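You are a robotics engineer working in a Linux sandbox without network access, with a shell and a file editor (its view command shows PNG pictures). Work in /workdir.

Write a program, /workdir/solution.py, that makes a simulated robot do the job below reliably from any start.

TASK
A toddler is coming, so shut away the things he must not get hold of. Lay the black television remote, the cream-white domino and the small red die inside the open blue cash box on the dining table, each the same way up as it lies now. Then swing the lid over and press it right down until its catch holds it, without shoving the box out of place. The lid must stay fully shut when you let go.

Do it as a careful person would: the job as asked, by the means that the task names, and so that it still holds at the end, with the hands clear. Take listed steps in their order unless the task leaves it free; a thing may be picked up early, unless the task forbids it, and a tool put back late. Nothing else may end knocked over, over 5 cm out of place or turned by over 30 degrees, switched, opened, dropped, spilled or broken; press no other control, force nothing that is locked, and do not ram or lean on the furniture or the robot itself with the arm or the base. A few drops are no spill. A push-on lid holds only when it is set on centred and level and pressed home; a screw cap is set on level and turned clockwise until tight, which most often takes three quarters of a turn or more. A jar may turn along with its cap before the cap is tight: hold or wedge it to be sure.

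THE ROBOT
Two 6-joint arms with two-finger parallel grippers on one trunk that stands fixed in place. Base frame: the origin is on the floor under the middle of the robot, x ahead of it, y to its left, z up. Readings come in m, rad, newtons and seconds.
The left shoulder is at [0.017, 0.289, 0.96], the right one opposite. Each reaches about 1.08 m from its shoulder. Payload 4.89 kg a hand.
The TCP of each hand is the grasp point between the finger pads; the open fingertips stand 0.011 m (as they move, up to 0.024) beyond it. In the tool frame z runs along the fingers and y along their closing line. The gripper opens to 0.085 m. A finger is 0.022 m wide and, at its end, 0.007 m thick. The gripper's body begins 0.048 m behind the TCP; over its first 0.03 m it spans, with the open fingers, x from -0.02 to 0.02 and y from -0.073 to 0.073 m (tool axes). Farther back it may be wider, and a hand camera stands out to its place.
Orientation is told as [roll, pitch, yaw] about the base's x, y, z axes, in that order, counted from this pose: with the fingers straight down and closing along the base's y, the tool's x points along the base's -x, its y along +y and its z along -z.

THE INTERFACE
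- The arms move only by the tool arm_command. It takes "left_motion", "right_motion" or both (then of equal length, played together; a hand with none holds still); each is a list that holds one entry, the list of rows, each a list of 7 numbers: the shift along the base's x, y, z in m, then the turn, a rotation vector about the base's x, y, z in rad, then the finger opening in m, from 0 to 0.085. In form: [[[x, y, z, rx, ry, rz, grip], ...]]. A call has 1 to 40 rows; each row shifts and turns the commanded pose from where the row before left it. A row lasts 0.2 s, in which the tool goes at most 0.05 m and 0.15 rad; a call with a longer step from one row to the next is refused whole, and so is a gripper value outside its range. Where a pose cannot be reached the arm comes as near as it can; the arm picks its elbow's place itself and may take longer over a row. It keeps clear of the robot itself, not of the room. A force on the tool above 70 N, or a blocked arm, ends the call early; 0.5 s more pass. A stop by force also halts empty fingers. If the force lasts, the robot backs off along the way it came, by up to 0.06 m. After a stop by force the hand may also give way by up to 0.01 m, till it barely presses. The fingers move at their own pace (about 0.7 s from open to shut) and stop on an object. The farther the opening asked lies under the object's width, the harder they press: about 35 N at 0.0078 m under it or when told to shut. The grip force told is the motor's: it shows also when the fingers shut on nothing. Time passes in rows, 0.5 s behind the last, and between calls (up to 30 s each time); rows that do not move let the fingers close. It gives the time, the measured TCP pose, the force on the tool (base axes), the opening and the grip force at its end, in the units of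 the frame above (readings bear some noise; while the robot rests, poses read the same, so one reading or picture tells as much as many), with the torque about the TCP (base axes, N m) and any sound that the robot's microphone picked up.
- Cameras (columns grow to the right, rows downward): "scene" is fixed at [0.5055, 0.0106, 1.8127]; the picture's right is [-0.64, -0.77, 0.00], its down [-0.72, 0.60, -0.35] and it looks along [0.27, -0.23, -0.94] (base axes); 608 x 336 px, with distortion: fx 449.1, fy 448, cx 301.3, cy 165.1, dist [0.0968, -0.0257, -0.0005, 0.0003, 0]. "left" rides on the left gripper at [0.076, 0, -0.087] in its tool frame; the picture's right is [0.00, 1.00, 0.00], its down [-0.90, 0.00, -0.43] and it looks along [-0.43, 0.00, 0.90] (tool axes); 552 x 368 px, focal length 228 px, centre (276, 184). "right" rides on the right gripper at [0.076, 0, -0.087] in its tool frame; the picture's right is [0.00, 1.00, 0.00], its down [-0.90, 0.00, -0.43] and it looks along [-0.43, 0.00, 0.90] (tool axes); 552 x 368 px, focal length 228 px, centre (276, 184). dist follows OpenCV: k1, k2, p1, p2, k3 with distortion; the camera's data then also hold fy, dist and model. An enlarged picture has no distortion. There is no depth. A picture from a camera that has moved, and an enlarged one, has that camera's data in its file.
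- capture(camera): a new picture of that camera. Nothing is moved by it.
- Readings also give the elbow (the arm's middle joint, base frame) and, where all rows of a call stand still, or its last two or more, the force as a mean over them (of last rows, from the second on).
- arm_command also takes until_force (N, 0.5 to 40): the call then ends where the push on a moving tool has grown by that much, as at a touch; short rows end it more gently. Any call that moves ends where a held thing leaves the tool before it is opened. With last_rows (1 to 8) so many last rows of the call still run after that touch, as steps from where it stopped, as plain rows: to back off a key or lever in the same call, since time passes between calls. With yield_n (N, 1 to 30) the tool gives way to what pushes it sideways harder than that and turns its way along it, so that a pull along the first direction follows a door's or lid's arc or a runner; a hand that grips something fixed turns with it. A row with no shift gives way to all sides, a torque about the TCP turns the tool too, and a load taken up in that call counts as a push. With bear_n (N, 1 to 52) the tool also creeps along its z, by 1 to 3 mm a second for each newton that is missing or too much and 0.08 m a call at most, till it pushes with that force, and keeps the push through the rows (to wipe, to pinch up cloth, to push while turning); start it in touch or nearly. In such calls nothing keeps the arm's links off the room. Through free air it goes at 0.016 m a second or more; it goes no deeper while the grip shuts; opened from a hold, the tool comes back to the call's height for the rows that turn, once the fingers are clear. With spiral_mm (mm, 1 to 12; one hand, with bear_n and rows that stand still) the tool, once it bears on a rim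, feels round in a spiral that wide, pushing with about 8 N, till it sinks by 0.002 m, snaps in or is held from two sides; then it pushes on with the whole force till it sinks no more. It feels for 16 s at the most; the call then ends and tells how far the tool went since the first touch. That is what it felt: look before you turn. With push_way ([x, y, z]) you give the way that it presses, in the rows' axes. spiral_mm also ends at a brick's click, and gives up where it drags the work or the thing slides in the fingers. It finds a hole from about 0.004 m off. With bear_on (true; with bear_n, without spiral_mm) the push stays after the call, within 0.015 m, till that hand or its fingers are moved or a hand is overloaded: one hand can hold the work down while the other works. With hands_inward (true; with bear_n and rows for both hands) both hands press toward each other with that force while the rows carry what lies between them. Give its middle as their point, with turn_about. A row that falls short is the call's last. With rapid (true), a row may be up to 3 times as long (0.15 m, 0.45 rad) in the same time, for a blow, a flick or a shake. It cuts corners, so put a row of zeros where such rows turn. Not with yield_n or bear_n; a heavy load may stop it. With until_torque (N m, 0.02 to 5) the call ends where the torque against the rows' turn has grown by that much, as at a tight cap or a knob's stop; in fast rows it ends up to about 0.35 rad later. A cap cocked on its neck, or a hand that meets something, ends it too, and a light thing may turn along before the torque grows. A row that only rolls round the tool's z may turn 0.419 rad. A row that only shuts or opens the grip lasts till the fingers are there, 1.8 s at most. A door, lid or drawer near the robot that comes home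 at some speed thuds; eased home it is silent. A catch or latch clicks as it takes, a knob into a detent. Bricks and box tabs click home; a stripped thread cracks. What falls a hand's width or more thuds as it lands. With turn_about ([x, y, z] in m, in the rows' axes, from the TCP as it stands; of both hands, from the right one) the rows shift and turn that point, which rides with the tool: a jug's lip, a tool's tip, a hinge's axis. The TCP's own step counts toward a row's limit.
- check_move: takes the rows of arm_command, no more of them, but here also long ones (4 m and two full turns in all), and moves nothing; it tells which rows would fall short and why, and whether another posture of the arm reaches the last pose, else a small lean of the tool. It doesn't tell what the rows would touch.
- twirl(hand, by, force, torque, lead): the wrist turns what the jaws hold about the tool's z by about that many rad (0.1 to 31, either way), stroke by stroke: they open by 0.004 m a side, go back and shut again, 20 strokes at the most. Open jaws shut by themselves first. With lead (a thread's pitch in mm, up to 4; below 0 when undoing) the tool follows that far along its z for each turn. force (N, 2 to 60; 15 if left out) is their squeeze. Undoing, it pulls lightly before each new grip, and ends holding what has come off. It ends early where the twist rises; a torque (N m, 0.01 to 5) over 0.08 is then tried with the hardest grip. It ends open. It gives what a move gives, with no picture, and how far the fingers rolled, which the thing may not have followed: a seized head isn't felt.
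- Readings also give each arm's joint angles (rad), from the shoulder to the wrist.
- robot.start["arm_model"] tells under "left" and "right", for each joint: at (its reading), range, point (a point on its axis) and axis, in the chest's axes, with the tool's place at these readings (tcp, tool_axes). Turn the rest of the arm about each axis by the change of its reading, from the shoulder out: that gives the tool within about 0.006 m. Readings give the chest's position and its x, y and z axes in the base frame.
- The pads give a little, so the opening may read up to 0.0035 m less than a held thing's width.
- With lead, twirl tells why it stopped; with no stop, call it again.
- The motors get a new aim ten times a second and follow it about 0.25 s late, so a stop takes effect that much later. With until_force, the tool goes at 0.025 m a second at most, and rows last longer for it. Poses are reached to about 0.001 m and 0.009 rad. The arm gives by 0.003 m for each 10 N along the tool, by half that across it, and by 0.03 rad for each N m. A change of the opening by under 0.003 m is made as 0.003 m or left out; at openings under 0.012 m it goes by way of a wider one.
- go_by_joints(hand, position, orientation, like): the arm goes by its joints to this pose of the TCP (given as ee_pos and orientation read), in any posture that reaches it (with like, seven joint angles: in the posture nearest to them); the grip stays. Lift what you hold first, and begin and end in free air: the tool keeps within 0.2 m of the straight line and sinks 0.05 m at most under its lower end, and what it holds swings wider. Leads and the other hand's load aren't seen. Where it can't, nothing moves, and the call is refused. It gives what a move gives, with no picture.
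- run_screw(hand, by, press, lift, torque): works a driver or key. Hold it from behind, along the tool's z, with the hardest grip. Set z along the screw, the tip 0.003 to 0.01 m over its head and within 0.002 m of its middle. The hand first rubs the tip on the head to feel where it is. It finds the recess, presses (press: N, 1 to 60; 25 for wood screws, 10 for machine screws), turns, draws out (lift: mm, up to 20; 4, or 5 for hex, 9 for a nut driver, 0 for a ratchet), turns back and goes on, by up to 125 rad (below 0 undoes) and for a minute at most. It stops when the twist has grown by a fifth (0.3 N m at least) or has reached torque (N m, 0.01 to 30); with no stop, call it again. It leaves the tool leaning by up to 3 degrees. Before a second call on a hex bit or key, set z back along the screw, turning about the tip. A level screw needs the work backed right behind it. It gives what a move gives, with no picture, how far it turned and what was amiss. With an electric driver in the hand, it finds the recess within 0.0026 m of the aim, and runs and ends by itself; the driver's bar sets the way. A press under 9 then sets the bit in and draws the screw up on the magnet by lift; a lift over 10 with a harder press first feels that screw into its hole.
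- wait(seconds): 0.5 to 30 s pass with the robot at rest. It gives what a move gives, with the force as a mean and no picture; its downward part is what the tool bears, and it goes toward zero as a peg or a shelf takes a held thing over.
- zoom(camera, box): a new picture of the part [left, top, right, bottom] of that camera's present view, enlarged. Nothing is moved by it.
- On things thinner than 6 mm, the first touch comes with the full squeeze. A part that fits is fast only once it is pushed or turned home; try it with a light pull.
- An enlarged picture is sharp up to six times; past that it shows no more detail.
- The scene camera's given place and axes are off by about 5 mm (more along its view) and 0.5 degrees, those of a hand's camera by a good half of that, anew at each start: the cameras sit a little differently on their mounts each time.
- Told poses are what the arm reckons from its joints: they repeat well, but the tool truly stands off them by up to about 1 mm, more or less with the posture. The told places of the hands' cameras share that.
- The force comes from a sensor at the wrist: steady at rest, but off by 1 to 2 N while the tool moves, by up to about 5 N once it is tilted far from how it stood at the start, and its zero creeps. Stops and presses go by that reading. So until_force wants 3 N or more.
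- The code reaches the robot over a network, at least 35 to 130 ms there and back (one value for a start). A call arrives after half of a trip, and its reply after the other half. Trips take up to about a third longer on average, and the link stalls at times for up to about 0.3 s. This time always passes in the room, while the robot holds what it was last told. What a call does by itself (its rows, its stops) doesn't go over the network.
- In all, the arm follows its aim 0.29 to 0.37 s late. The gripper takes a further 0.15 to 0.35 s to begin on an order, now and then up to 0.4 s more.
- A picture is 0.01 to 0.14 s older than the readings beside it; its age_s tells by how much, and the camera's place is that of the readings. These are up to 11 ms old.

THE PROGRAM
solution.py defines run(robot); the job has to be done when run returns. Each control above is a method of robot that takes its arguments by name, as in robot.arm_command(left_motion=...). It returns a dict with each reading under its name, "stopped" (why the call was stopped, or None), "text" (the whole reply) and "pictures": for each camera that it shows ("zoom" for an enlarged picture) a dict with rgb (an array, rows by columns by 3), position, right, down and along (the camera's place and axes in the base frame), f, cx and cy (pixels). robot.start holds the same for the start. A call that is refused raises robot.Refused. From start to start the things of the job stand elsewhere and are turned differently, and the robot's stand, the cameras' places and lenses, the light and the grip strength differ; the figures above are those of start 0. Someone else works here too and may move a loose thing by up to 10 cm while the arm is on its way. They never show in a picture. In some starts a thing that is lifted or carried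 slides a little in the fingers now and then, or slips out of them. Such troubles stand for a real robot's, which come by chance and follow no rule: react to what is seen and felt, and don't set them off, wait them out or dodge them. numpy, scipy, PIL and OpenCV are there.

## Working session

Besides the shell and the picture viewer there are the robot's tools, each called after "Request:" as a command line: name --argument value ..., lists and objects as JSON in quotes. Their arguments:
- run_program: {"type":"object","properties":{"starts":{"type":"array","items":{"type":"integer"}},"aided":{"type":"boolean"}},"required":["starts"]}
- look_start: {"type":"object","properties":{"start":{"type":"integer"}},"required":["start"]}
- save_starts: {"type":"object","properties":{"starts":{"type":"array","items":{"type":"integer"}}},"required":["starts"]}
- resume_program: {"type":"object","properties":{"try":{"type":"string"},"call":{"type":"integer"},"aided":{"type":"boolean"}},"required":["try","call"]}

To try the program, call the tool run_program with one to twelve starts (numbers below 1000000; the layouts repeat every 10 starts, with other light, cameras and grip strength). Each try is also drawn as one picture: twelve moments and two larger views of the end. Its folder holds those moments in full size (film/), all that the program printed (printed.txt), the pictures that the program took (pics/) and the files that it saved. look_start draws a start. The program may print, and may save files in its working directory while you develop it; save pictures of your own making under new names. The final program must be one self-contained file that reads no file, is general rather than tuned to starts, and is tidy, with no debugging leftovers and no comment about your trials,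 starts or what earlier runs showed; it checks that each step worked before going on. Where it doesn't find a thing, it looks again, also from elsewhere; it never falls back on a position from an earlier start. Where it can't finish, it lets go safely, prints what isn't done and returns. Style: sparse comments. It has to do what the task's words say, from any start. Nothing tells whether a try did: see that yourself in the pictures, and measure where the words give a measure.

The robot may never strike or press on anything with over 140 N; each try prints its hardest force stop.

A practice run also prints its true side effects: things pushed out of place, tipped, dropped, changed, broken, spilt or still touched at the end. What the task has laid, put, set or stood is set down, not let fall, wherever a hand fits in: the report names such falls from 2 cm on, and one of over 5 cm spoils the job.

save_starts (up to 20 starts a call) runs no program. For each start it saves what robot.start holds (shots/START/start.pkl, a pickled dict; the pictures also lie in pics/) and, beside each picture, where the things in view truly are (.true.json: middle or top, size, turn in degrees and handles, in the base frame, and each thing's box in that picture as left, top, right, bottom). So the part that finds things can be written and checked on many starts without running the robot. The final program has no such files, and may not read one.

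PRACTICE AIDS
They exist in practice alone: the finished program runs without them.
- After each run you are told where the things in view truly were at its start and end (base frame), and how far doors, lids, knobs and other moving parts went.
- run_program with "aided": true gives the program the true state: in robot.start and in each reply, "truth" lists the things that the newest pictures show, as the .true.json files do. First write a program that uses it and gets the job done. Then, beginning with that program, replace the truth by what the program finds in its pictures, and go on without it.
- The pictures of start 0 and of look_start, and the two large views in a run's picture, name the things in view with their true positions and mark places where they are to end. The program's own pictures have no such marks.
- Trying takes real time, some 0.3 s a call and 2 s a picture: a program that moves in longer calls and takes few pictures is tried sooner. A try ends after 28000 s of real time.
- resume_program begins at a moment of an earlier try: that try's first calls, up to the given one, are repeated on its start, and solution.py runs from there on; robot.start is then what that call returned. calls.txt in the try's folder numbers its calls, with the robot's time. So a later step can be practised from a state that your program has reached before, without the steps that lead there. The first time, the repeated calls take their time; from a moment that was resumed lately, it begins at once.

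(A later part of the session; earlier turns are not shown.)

Request:
run_program --starts '[86,87,88,89,90,91,92,93,94,95,96,97]'

```text
start 86: the program ran to its end; ended at 391 s after 139 calls; force stops 0; side effects: none; picture: runs/023_start86/film.png
truly, at the start (base frame, m): television remote middle [0.884, -0.546, 0.799], turned 176.0 degrees; cash box top [0.93, -0.13, 0.794], turned -180.0 degrees; domino middle [0.793, -0.454, 0.794], turned -86.0 degrees; dice middle [0.887, -0.303, 0.798], turned -112.0 degrees; cash box lid middle [0.93, -0.26, 0.924], turned to 105.0 degrees (shut 0.0, open 105.0)
truly, at the end (base frame, m): television remote middle [0.92, -0.135, 0.803], turned -180.0 degrees; cash box top [0.93, -0.13, 0.794], turned -180.0 degrees; domino middle [0.878, -0.084, 0.798], turned 5.0 degrees; dice middle [0.872, -0.184, 0.802], turned 91.0 degrees; cash box lid middle [0.93, -0.128, 0.866], turned to -0.0 degrees (shut 0.0, open 105.0); television remote channel up key middle [0.885, -0.136, 0.814], slid to -0.0 (shut 0.0, open 0.002); cash box middle [0.93, -0.13, 0.816], turned -180.0 degrees; television remote power key middle [0.852, -0.136, 0.814], slid to -0.0 (shut 0.0, open 0.002); glass bowl middle [1.16, -0.36, 0.874], turned -180.0 degrees
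truly, parts that move: cash box lid turns from 0 (shut) to 105 (open) degrees: 105 at the start, -0 to 105 on the way, -0 at the end; television remote power key slides from 0 (shut) to 2 (open) mm: -0 at the start, -0 to -0 on the way, -0 at the end; television remote channel up key slides from 0 (shut) to 2 (open) mm: -0 at the start, -0 to -0 on the way, -0 at the end; television remote channel down key slides from 0 (shut) to 2 (open) mm: -0 at the start, -0 to -0 on the way, -0 at the end; television remote volume key slides from 0 (shut) to 2 (open) mm: -0 at the start, -0 to -0 on the way, -0 at the end
Setback: the die is not where it was
Done: all three things are in the box and its lid is latched.

start 87: the program ran to its end; ended at 761 s after 280 calls; force stops 0; side effects: none; picture: runs/023_start87/film.png
truly, at the start (base frame, m): television remote middle [0.737, -0.28, 0.799], turned 111.0 degrees; cash box top [0.88, -0.08, 0.794], turned -180.0 degrees; domino middle [0.886, -0.238, 0.794], turned 12.0 degrees; dice middle [0.722, -0.485, 0.798], turned 20.0 degrees; cash box lid middle [0.88, -0.21, 0.924], turned to 105.0 degrees (shut 0.0, open 105.0)
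truly, at the end (base frame, m): television remote middle [0.867, -0.085, 0.803], turned 0.0 degrees; cash box top [0.88, -0.08, 0.794], turned 180.0 degrees; dice middle [0.819, -0.134, 0.802], turned -90.0 degrees; cash box lid middle [0.88, -0.078, 0.866], turned to -0.0 degrees (shut 0.0, open 105.0); television remote channel down key middle [0.869, -0.085, 0.814], slid to -0.0 (shut 0.0, open 0.002); television remote channel up key middle [0.902, -0.085, 0.814], slid to -0.0 (shut 0.0, open 0.002); television remote volume key middle [0.836, -0.085, 0.814], slid to -0.0 (shut 0.0, open 0.002); cash box middle [0.88, -0.08, 0.816], turned 180.0 degrees; television remote power key middle [0.935, -0.085, 0.814], slid to -0.0 (shut 0.0, open 0.002); glass bowl middle [1.11, -0.31, 0.874], turned -180.0 degrees
truly, parts that move: cash box lid turns from 0 (shut) to 105 (open) degrees: 105 at the start, -0 to 105 on the way, -0 at the end; television remote power key slides from 0 (shut) to 2 (open) mm: -0 at the start, -0 to -0 on the way, -0 at the end; television remote channel up key slides from 0 (shut) to 2 (open) mm: -0 at the start, -0 to -0 on the way, -0 at the end; television remote channel down key slides from 0 (shut) to 2 (open) mm: -0 at the start, -0 to -0 on the way, -0 at the end; television remote volume key slides from 0 (shut) to 2 (open) mm: -0 at the start, -0 to -0 on the way, -0 at the end
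Setback: stopped in row 10 (right hand): the held thing left the tool; the commanded pose is now the measured one
Setback: stopped in row 6 (right hand): the held thing left the tool; the commanded pose is now the measured one
Setback: stopped in row 13 (right hand): the held thing left the tool; the commanded pose is now the measured one
Setback: the die is not where it was
Setback: stopped in row 40 (right hand): the held thing left the tool; the commanded pose is now the measured one
Setback: stopped in row 8 (right hand): the held thing left the tool; the commanded pose is now the measured one
Done: all three things are in the box and its lid is latched.

start 88: the program ran to its end; ended at 319 s after 104 calls; force stops 0; side effects: none; picture: runs/023_start88/film.png
truly, at the start (base frame, m): television remote middle [0.908, -0.4, 0.799], turned -80.0 degrees; cash box top [0.88, -0.08, 0.794], turned -180.0 degrees; domino middle [0.785, -0.354, 0.794], turned 102.0 degrees; dice middle [0.7, -0.351, 0.798], turned 26.0 degrees; cash box lid middle [0.88, -0.21, 0.924], turned to 105.0 degrees (shut 0.0, open 105.0)
truly, at the end (base frame, m): television remote middle [0.866, -0.086, 0.803], turned -180.0 degrees; cash box top [0.88, -0.08, 0.794], turned -180.0 degrees; domino middle [0.831, -0.035, 0.798], turned 179.0 degrees; dice middle [0.819, -0.136, 0.802], turned 180.0 degrees; cash box lid middle [0.88, -0.078, 0.866], turned to -0.0 degrees (shut 0.0, open 105.0); television remote channel up key middle [0.831, -0.086, 0.814], slid to -0.0 (shut 0.0, open 0.002); cash box middle [0.88, -0.08, 0.816], turned -180.0 degrees; television remote power key middle [0.798, -0.086, 0.814], slid to -0.0 (shut 0.0, open 0.002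); glass bowl middle [1.11, -0.31, 0.874], turned -180.0 degrees
truly, parts that move: cash box lid turns from 0 (shut) to 105 (open) degrees: 105 at the start, -0 to 105 on the way, -0 at the end; television remote volume key slides from 0 (shut) to 2 (open) mm: -0 at the start, -0 to -0 on the way, -0 at the end; television remote channel down key slides from 0 (shut) to 2 (open) mm: -0 at the start, -0 to -0 on the way, -0 at the end; television remote channel up key slides from 0 (shut) to 2 (open) mm: -0 at the start, -0 to -0 on the way, -0 at the end; television remote power key slides from 0 (shut) to 2 (open) mm: -0 at the start, -0 to -0 on the way, -0 at the end
Done: all three things are in the box and its lid is latched.

start 89: the program ran to its end; ended at 510 s after 172 calls; force stops 0; side effects: none; picture: runs/023_start89/film.png
truly, at the start (base frame, m): television remote middle [0.819, -0.425, 0.799], turned -94.0 degrees; cash box top [0.88, -0.08, 0.794], turned 180.0 degrees; domino middle [0.915, -0.249, 0.794], turned -104.0 degrees; dice middle [0.914, -0.47, 0.798], turned -68.0 degrees; cash box lid middle [0.88, -0.21, 0.924], turned to 105.0 degrees (shut 0.0, open 105.0)
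truly, at the end (base frame, m): television remote middle [0.867, -0.086, 0.803], turned 180.0 degrees; cash box top [0.88, -0.08, 0.794], turned 180.0 degrees; dice middle [0.817, -0.138, 0.802], turned -90.0 degrees; cash box lid middle [0.88, -0.078, 0.866], turned to -0.0 degrees (shut 0.0, open 105.0); television remote channel up key middle [0.832, -0.086, 0.814], slid to -0.0 (shut 0.0, open 0.002); cash box middle [0.88, -0.08, 0.816], turned 180.0 degrees; television remote power key middle [0.799, -0.086, 0.814], slid to -0.0 (shut 0.0, open 0.002); glass bowl middle [1.11, -0.31, 0.874], turned 180.0 degrees
truly, parts that move: cash box lid turns from 0 (shut) to 105 (open) degrees: 105 at the start, -0 to 105 on the way, -0 at the end; television remote volume key slides from 0 (shut) to 2 (open) mm: -0 at the start, -0 to -0 on the way, -0 at the end; television remote channel down key slides from 0 (shut) to 2 (open) mm: -0 at the start, -0 to -0 on the way, -0 at the end; television remote channel up key slides from 0 (shut) to 2 (open) mm: -0 at the start, -0 to -0 on the way, -0 at the end; television remote power key slides from 0 (shut) to 2 (open) mm: -0 at the start, -0 to -0 on the way, -0 at the end
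Setback: stopped in row 6 (right hand): the held thing left the tool; the commanded pose is now the measured one
Setback: stopped in row 7 (right hand): the held thing left the tool; the commanded pose is now the measured one
Done: all three things are in the box and its lid is latched.

start 90: the program ran to its end; ended at 437 s after 148 calls; force stops 0; side effects: none; picture: runs/023_start90/film.png
truly, at the start (base frame, m): television remote middle [0.834, -0.303, 0.799], turned -98.0 degrees; cash box top [0.88, -0.08, 0.794], turned 180.0 degrees; domino middle [0.74, -0.222, 0.794], turned -53.0 degrees; dice middle [0.806, -0.426, 0.798], turned 19.0 degrees; cash box lid middle [0.88, -0.21, 0.924], turned to 105.0 degrees (shut 0.0, open 105.0)
truly, at the end (base frame, m): television remote middle [0.867, -0.086, 0.803], turned -180.0 degrees; cash box top [0.88, -0.08, 0.794], turned 180.0 degrees; dice middle [0.82, -0.133, 0.802], turned 180.0 degrees; cash box lid middle [0.88, -0.078, 0.866], turned to -0.0 degrees (shut 0.0, open 105.0); television remote channel up key middle [0.832, -0.086, 0.814], slid to -0.0 (shut 0.0, open 0.002); cash box middle [0.88, -0.08, 0.816], turned 180.0 degrees; television remote power key middle [0.799, -0.086, 0.814], slid to -0.0 (shut 0.0, open 0.002); glass bowl middle [1.11, -0.31, 0.874], turned 180.0 degrees
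truly, parts that move: cash box lid turns from 0 (shut) to 105 (open) degrees: 105 at the start, -0 to 105 on the way, -0 at the end; television remote volume key slides from 0 (shut) to 2 (open) mm: -0 at the start, -0 to -0 on the way, -0 at the end; television remote channel down key slides from 0 (shut) to 2 (open) mm: -0 at the start, -0 to -0 on the way, -0 at the end; television remote channel up key slides from 0 (shut) to 2 (open) mm: -0 at the start, -0 to -0 on the way, -0 at the end; television remote power key slides from 0 (shut) to 2 (open) mm: -0 at the start, -0 to -0 on the way, -0 at the end
Setback: stopped in row 14 (right hand): the held thing left the tool; the commanded pose is now the measured one
Done: all three things are in the box and its lid is latched.

start 91: the program ran to its end; ended at 486 s after 171 calls; force stops 0; side effects: none; picture: runs/023_start91/film.png
truly, at the start (base frame, m): television remote middle [0.884, -0.318, 0.799], turned -53.0 degrees; cash box top [0.88, -0.03, 0.794], turned -180.0 degrees; domino middle [0.872, -0.171, 0.794], turned -85.0 degrees; dice middle [0.752, -0.197, 0.798], turned 18.0 degrees; cash box lid middle [0.88, -0.16, 0.924], turned to 105.0 degrees (shut 0.0, open 105.0)
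truly, at the end (base frame, m): television remote middle [0.871, -0.036, 0.803], turned 0.0 degrees; cash box top [0.88, -0.03, 0.794], turned -180.0 degrees; dice middle [0.818, -0.085, 0.802], turned -174.0 degrees; cash box lid middle [0.88, -0.028, 0.866], turned to -0.0 degrees (shut 0.0, open 105.0); cash box middle [0.88, -0.03, 0.816], turned -180.0 degrees; glass bowl middle [1.11, -0.26, 0.874], turned -180.0 degrees
truly, parts that move: cash box lid turns from 0 (shut) to 105 (open) degrees: 105 at the start, -0 to 105 on the way, -0 at the end; television remote volume key slides from 0 (shut) to 2 (open) mm: -0 at the start, -0 to -0 on the way, -0 at the end; television remote channel down key slides from 0 (shut) to 2 (open) mm: -0 at the start, -0 to -0 on the way, -0 at the end; television remote channel up key slides from 0 (shut) to 2 (open) mm: -0 at the start, -0 to -0 on the way, -0 at the end; television remote power key slides from 0 (shut) to 2 (open) mm: -0 at the start, -0 to -0 on the way, -0 at the end
Setback: the remote is not where it was
Setback: the die is not where it was
Done: all three things are in the box and its lid is latched.

start 92: the program ran to its end; ended at 376 s after 125 calls; force stops 0; side effects: none; picture: runs/023_start92/film.png
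truly, at the start (base frame, m): television remote middle [0.741, -0.37, 0.799], turned -45.0 degrees; cash box top [0.88, -0.03, 0.794], turned 180.0 degrees; domino middle [0.943, -0.202, 0.794], turned 93.0 degrees; dice middle [0.978, -0.452, 0.798], turned -130.0 degrees; cash box lid middle [0.88, -0.16, 0.924], turned to 105.0 degrees (shut 0.0, open 105.0); television remote volume key middle [0.719, -0.348, 0.81], slid to -0.0 (shut 0.0, open 0.002); television remote channel down key middle [0.742, -0.372, 0.81], slid to -0.0 (shut 0.0, open 0.002)
truly, at the end (base frame, m): television remote middle [0.869, -0.037, 0.803], turned -180.0 degrees; cash box top [0.88, -0.03, 0.794], turned 180.0 degrees; dice middle [0.827, -0.086, 0.802], turned 98.0 degrees; cash box lid middle [0.88, -0.028, 0.866], turned to -0.0 degrees (shut 0.0, open 105.0); television remote channel down key middle [0.867, -0.037, 0.814], slid to -0.0 (shut 0.0, open 0.002); television remote volume key middle [0.9, -0.037, 0.814], slid to -0.0 (shut 0.0, open 0.002); television remote channel up key middle [0.834, -0.037, 0.814], slid to -0.0 (shut 0.0, open 0.002); cash box middle [0.88, -0.03, 0.816], turned 180.0 degrees; television remote power key middle [0.801, -0.038, 0.814], slid to -0.0 (shut 0.0, open 0.002); glass bowl middle [1.11, -0.26, 0.874], turned 180.0 degrees
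truly, parts that move: cash box lid turns from 0 (shut) to 105 (open) degrees: 105 at the start, -0 to 105 on the way, -0 at the end; television remote volume key slides from 0 (shut) to 2 (open) mm: -0 at the start, -0 to -0 on the way, -0 at the end; television remote channel down key slides from 0 (shut) to 2 (open) mm: -0 at the start, -0 to -0 on the way, -0 at the end; television remote channel up key slides from 0 (shut) to 2 (open) mm: -0 at the start, -0 to -0 on the way, -0 at the end; television remote power key slides from 0 (shut) to 2 (open) mm: -0 at the start, -0 to -0 on the way, -0 at the end
Done: all three things are in the box and its lid is latched.

start 93: the program ran to its end; ended at 303 s after 103 calls; force stops 0; side effects: none; picture: runs/023_start93/film.png
truly, at the start (base frame, m): television remote middle [0.838, -0.374, 0.799], turned 75.0 degrees; cash box top [0.88, -0.03, 0.794], turned 180.0 degrees; domino middle [0.696, -0.285, 0.794], turned -49.0 degrees; dice middle [0.952, -0.347, 0.798], turned 100.0 degrees; cash box lid middle [0.88, -0.16, 0.924], turned to 105.0 degrees (shut 0.0, open 105.0)
truly, at the end (base frame, m): television remote middle [0.867, -0.034, 0.803], turned 0.0 degrees; cash box top [0.88, -0.03, 0.794], turned 180.0 degrees; domino middle [0.823, 0.017, 0.798], turned 8.0 degrees; dice middle [0.797, -0.081, 0.802], turned -36.0 degrees; cash box lid middle [0.88, -0.028, 0.866], turned to -0.0 degrees (shut 0.0, open 105.0); cash box middle [0.88, -0.03, 0.816], turned 180.0 degrees; glass bowl middle [1.11, -0.26, 0.874], turned 180.0 degrees
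truly, parts that move: cash box lid turns from 0 (shut) to 105 (open) degrees: 105 at the start, -0 to 105 on the way, -0 at the end; television remote power key slides from 0 (shut) to 2 (open) mm: -0 at the start, -0 to -0 on the way, -0 at the end; television remote channel up key slides from 0 (shut) to 2 (open) mm: -0 at the start, -0 to -0 on the way, -0 at the end; television remote channel down key slides from 0 (shut) to 2 (open) mm: -0 at the start, -0 to -0 on the way, -0 at the end; television remote volume key slides from 0 (shut) to 2 (open) mm: -0 at the start, -0 to -0 on the way, -0 at the end
Done: all three things are in the box and its lid is latched.

start 94: the program ran to its end; ended at 340 s after 118 calls; force stops 0; side effects: none; picture: runs/023_start94/film.png
truly, at the start (base frame, m): television remote middle [0.849, -0.306, 0.799], turned 153.0 degrees; cash box top [0.88, -0.03, 0.794], turned -180.0 degrees; domino middle [0.741, -0.186, 0.794], turned 146.0 degrees; dice middle [0.934, -0.401, 0.798], turned -179.0 degrees; cash box lid middle [0.88, -0.16, 0.924], turned to 105.0 degrees (shut 0.0, open 105.0)
truly, at the end (base frame, m): television remote middle [0.87, -0.034, 0.803], turned -180.0 degrees; cash box top [0.88, -0.03, 0.794], turned -180.0 degrees; dice middle [0.821, -0.082, 0.802], turned 7.0 degrees; cash box lid middle [0.88, -0.028, 0.866], turned to -0.0 degrees (shut 0.0, open 105.0); television remote channel up key middle [0.835, -0.035, 0.814], slid to -0.0 (shut 0.0, open 0.002); cash box middle [0.88, -0.03, 0.816], turned -180.0 degrees; television remote power key middle [0.802, -0.035, 0.814], slid to -0.0 (shut 0.0, open 0.002); glass bowl middle [1.11, -0.26, 0.874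], turned -180.0 degrees
truly, parts that move: cash box lid turns from 0 (shut) to 105 (open) degrees: 105 at the start, -0 to 105 on the way, -0 at the end; television remote power key slides from 0 (shut) to 2 (open) mm: -0 at the start, -0 to -0 on the way, -0 at the end; television remote channel up key slides from 0 (shut) to 2 (open) mm: -0 at the start, -0 to -0 on the way, -0 at the end; television remote channel down key slides from 0 (shut) to 2 (open) mm: -0 at the start, -0 to -0 on the way, -0 at the end; television remote volume key slides from 0 (shut) to 2 (open) mm: -0 at the start, -0 to -0 on the way, -0 at the end
Done: all three things are in the box and its lid is latched.

start 95: the program ran to its end; ended at 327 s after 103 calls; force stops 0; side effects: none; picture: runs/023_start95/film.png
truly, at the start (base frame, m): television remote middle [0.751, -0.285, 0.799], turned 4.0 degrees; cash box top [0.88, -0.03, 0.794], turned -180.0 degrees; domino middle [0.783, -0.375, 0.794], turned -139.0 degrees; dice middle [0.8, -0.431, 0.798], turned 17.0 degrees; cash box lid middle [0.88, -0.16, 0.924], turned to 105.0 degrees (shut 0.0, open 105.0)
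truly, at the end (base frame, m): television remote middle [0.871, -0.035, 0.803], turned -179.0 degrees; cash box top [0.88, -0.03, 0.794], turned -180.0 degrees; domino middle [0.826, 0.016, 0.798], turned -171.0 degrees; dice middle [0.817, -0.083, 0.802], turned -175.0 degrees; cash box lid middle [0.88, -0.028, 0.866], turned to -0.0 degrees (shut 0.0, open 105.0); television remote channel down key middle [0.869, -0.035, 0.814], slid to -0.0 (shut 0.0, open 0.002); television remote volume key middle [0.902, -0.035, 0.814], slid to -0.0 (shut 0.0, open 0.002); television remote channel up key middle [0.836, -0.035, 0.814], slid to -0.0 (shut 0.0, open 0.002); cash box middle [0.88, -0.03, 0.816], turned -180.0 degrees; television remote power key middle [0.803, -0.036, 0.814], slid to -0.0 (shut 0.0, open 0.002); glass bowl middle [1.11, -0.26, 0.874], turned -180.0 degrees
truly, parts that move: cash box lid turns from 0 (shut) to 105 (open) degrees: 105 at the start, -0 to 105 on the way, -0 at the end; television remote volume key slides from 0 (shut) to 2 (open) mm: -0 at the start, -0 to -0 on the way, -0 at the end; television remote channel down key slides from 0 (shut) to 2 (open) mm: -0 at the start, -0 to -0 on the way, -0 at the end; television remote channel up key slides from 0 (shut) to 2 (open) mm: -0 at the start, -0 to -0 on the way, -0 at the end; television remote power key slides from 0 (shut) to 2 (open) mm: -0 at the start, -0 to -0 on the way, -0 at the end
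Done: all three things are in the box and its lid is latched.

start 96: the program ran to its end; ended at 307 s after 103 calls; force stops 0; side effects: none; picture: runs/023_start96/film.png
truly, at the start (base frame, m): television remote middle [0.884, -0.546, 0.799], turned 176.0 degrees; cash box top [0.93, -0.13, 0.794], turned -180.0 degrees; domino middle [0.793, -0.454, 0.794], turned -86.0 degrees; dice middle [0.887, -0.303, 0.798], turned -112.0 degrees; cash box lid middle [0.93, -0.26, 0.924], turned to 105.0 degrees (shut 0.0, open 105.0)
truly, at the end (base frame, m): television remote middle [0.921, -0.136, 0.803], turned -180.0 degrees; cash box top [0.93, -0.13, 0.794], turned -180.0 degrees; domino middle [0.879, -0.086, 0.798], turned 5.0 degrees; dice middle [0.874, -0.185, 0.802], turned 95.0 degrees; cash box lid middle [0.93, -0.128, 0.866], turned to -0.0 degrees (shut 0.0, open 105.0); television remote channel up key middle [0.886, -0.136, 0.814], slid to -0.0 (shut 0.0, open 0.002); cash box middle [0.93, -0.13, 0.816], turned -180.0 degrees; television remote power key middle [0.853, -0.136, 0.814], slid to -0.0 (shut 0.0, open 0.002); glass bowl middle [1.16, -0.36, 0.874], turned -180.0 degrees
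truly, parts that move: cash box lid turns from 0 (shut) to 105 (open) degrees: 105 at the start, -0 to 105 on the way, -0 at the end; television remote power key slides from 0 (shut) to 2 (open) mm: -0 at the start, -0 to -0 on the way, -0 at the end; television remote channel up key slides from 0 (shut) to 2 (open) mm: -0 at the start, -0 to -0 on the way, -0 at the end; television remote channel down key slides from 0 (shut) to 2 (open) mm: -0 at the start, -0 to -0 on the way, -0 at the end; television remote volume key slides from 0 (shut) to 2 (open) mm: -0 at the start, -0 to -0 on the way, -0 at the end
Done: all three things are in the box and its lid is latched.

start 97: the program ran to its end; ended at 345 s after 118 calls; force stops 0; side effects: none; picture: runs/023_start97/film.png
truly, at the start (base frame, m): television remote middle [0.737, -0.28, 0.799], turned 111.0 degrees; cash box top [0.88, -0.08, 0.794], turned -180.0 degrees; domino middle [0.886, -0.238, 0.794], turned 12.0 degrees; dice middle [0.722, -0.485, 0.798], turned 20.0 degrees; cash box lid middle [0.88, -0.21, 0.924], turned to 105.0 degrees (shut 0.0, open 105.0)
truly, at the end (base frame, m): television remote middle [0.865, -0.086, 0.803], turned 0.0 degrees; cash box top [0.88, -0.08, 0.794], turned -180.0 degrees; dice middle [0.818, -0.134, 0.802], turned 90.0 degrees; cash box lid middle [0.88, -0.078, 0.866], turned to -0.0 degrees (shut 0.0, open 105.0); television remote volume key middle [0.834, -0.086, 0.814], slid to -0.0 (shut 0.0, open 0.002); cash box middle [0.88, -0.08, 0.816], turned -180.0 degrees; glass bowl middle [1.11, -0.31, 0.874], turned -180.0 degrees
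truly, parts that move: cash box lid turns from 0 (shut) to 105 (open) degrees: 105 at the start, -0 to 105 on the way, -0 at the end; television remote power key slides from 0 (shut) to 2 (open) mm: -0 at the start, -0 to -0 on the way, -0 at the end; television remote channel up key slides from 0 (shut) to 2 (open) mm: -0 at the start, -0 to -0 on the way, -0 at the end; television remote channel down key slides from 0 (shut) to 2 (open) mm: -0 at the start, -0 to -0 on the way, -0 at the end; television remote volume key slides from 0 (shut) to 2 (open) mm: -0 at the start, -0 to -0 on the way, -0 at the end
Done: all three things are in the box and its lid is latched.
```

```bash
cd /workdir && md5sum solution.py final_022.py && ls runs | tail -30 && cat m4.py && python m4.py 'runs/023_*' && ls -la v/a.png
```

```text
9e25f74e24208d9ab435cc5005b49f1d  solution.py
9e25f74e24208d9ab435cc5005b49f1d  final_022.py
018_start71
018_start72
018_start73
019_start74
019_start75
019_start76
019_start77
019_start78
019_start79
019_start80
019_start81
019_start82
019_start83
019_start84
019_start85
020_start79
021_start79
022_start79
023_start86
023_start87
023_start88
023_start89
023_start90
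023_start91
023_start92
023_start93
023_start94
023_start95
023_start96
023_start97
import sys,glob,json,cv2,numpy as np
tiles=[]
for d in sorted(glob.glob(sys.argv[1])):
    zs=sorted(glob.glob(d+'/pics/*_zoom.png'),key=lambda p:int(p.split('/')[-1].split('_')[0]))
    f=lambda p:json.load(open(p.replace('.png','.json')))['f']
    wide=[p for p in zs if f(p)<520][-1]
    im=cv2.resize(cv2.imread(wide),(480,320)).copy()
    for k,p in enumerate((zs[0],zs[-1])):
        z=cv2.imread(p); h,w=z.shape[:2]; im[40+k*140:170+k*140,350:480]=cv2.resize(z[h//2-110:h//2+110,w//2-110:w//2+110],(130,130))
    cv2.putText(im,d.split('start')[1],(5,25),0,0.8,(0,255,255),2); tiles.append(im)
while len(tiles)%4: tiles.append(tiles[0]*0)
cv2.imwrite('v/a.png',np.vstack([np.hstack(tiles[i:i+4]) for i in range(0,len(tiles),4)]))
-rw-r--r-- 1 agent agent 2487184 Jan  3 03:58 v/a.png
```

View /workdir/v/a.png

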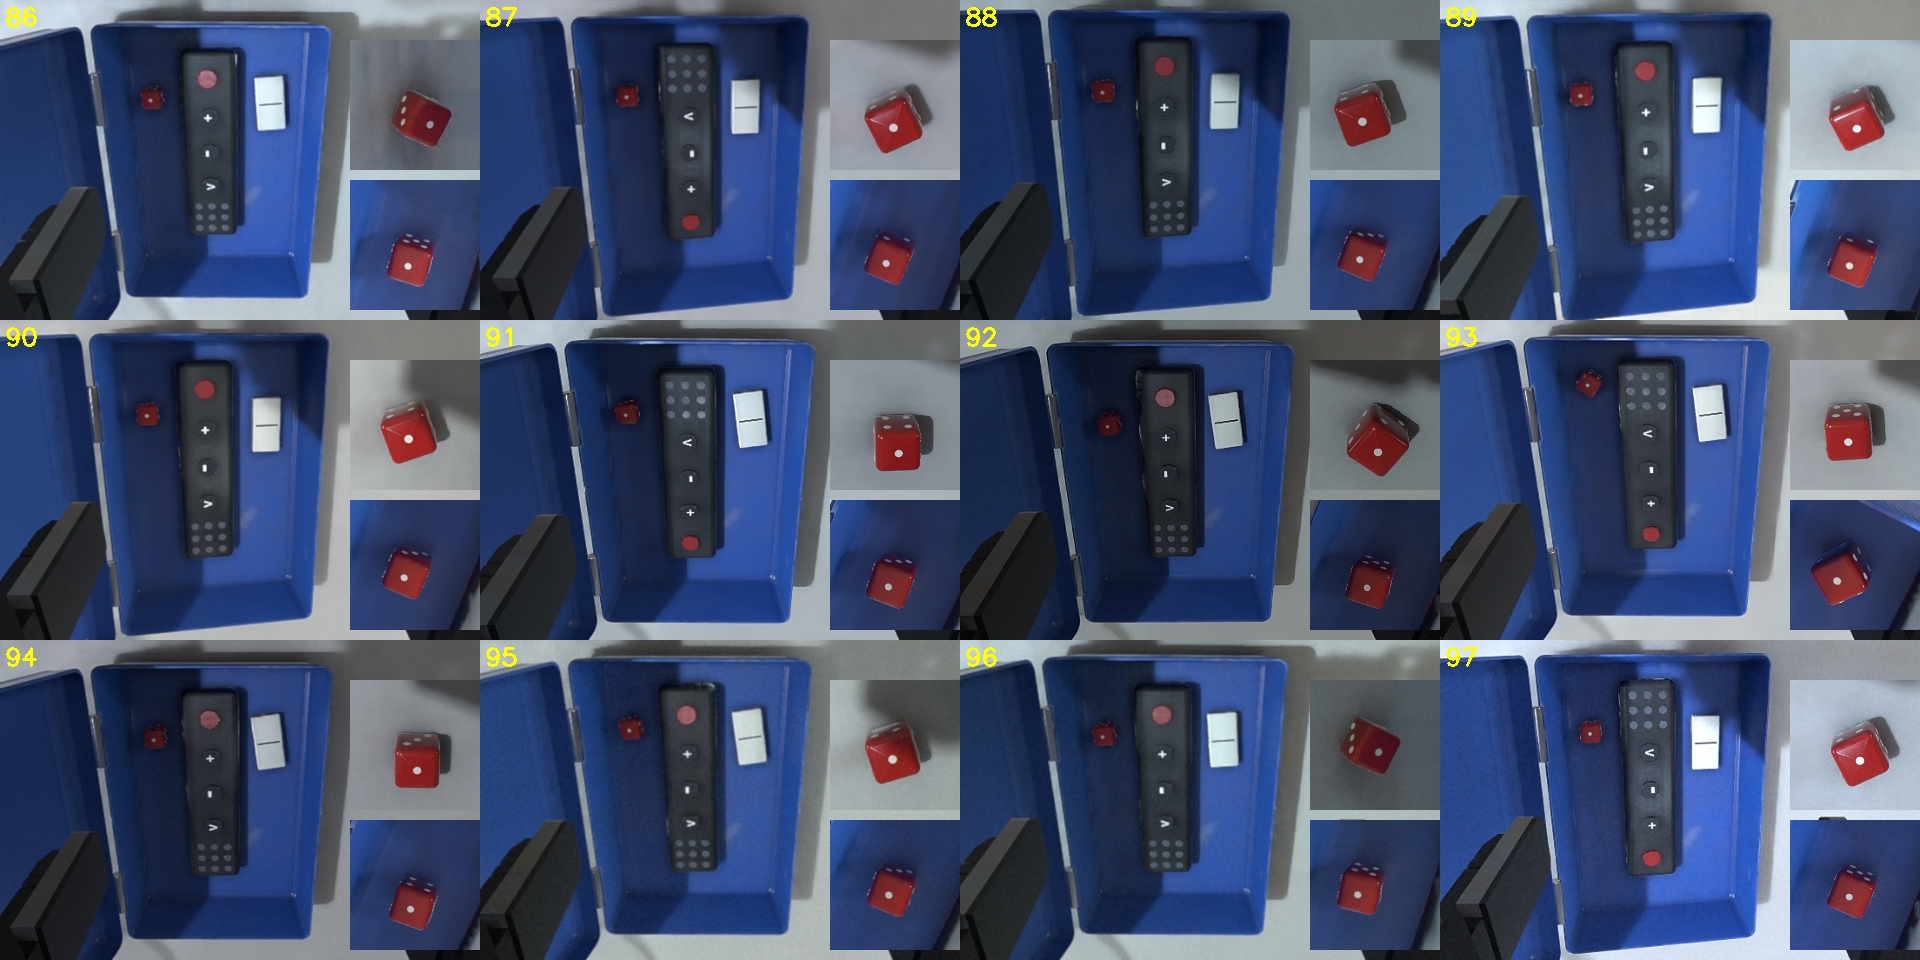

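```bash
cd /workdir && for d in runs/022_* runs/023_*; do echo "== $d"; cat $d/printed.txt | cut -c1-200; done; python m4.py 'runs/022_*'
```

```text
== runs/022_start79
Done: all three things are in the box and its lid is latched.
== runs/023_start86
Setback: the die is not where it was
Done: all three things are in the box and its lid is latched.
== runs/023_start87
Setback: stopped in row 10 (right hand): the held thing left the tool; the commanded pose is now the measured one
Setback: stopped in row 6 (right hand): the held thing left the tool; the commanded pose is now the measured one
Setback: stopped in row 13 (right hand): the held thing left the tool; the commanded pose is now the measured one
Setback: the die is not where it was
Setback: stopped in row 40 (right hand): the held thing left the tool; the commanded pose is now the measured one
Setback: stopped in row 8 (right hand): the held thing left the tool; the commanded pose is now the measured one
Done: all three things are in the box and its lid is latched.
== runs/023_start88
Done: all three things are in the box and its lid is latched.
== runs/023_start89
Setback: stopped in row 6 (right hand): the held thing left the tool; the commanded pose is now the measured one
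Setback: stopped in row 7 (right hand): the held thing left the tool; the commanded pose is now the measured one
Done: all three things are in the box and its lid is latched.
== runs/023_start90
Setback: stopped in row 14 (right hand): the held thing left the tool; the commanded pose is now the measured one
Done: all three things are in the box and its lid is latched.
== runs/023_start91
Setback: the remote is not where it was
Setback: the die is not where it was
Done: all three things are in the box and its lid is latched.
== runs/023_start92
Done: all three things are in the box and its lid is latched.
== runs/023_start93
Done: all three things are in the box and its lid is latched.
== runs/023_start94
Done: all three things are in the box and its lid is latched.
== runs/023_start95
Done: all three things are in the box and its lid is latched.
== runs/023_start96
Done: all three things are in the box and its lid is latched.
== runs/023_start97
Done: all three things are in the box and its lid is latched.
```

View /workdir/v/a.png

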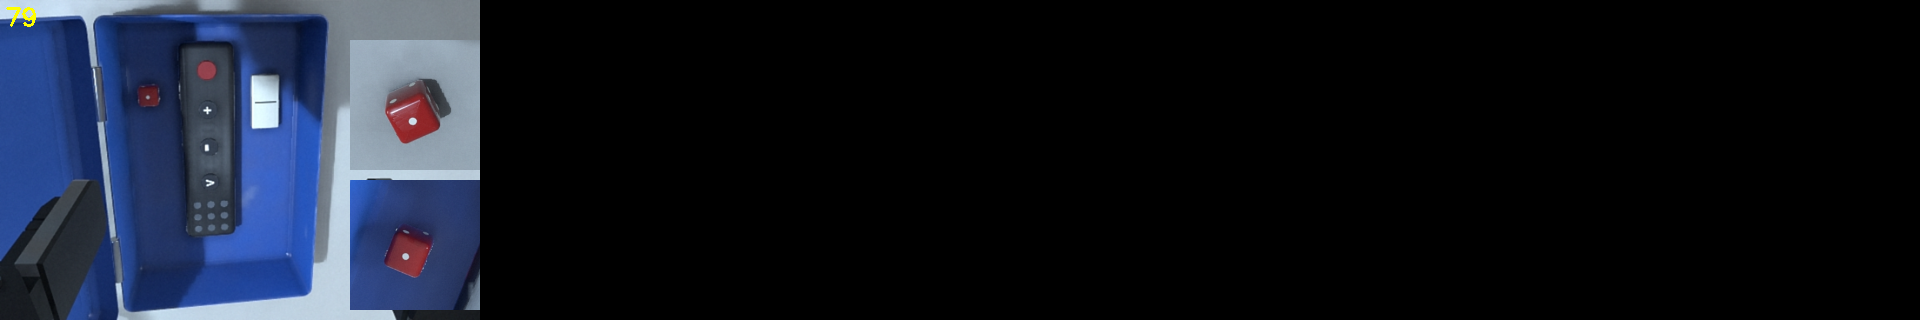

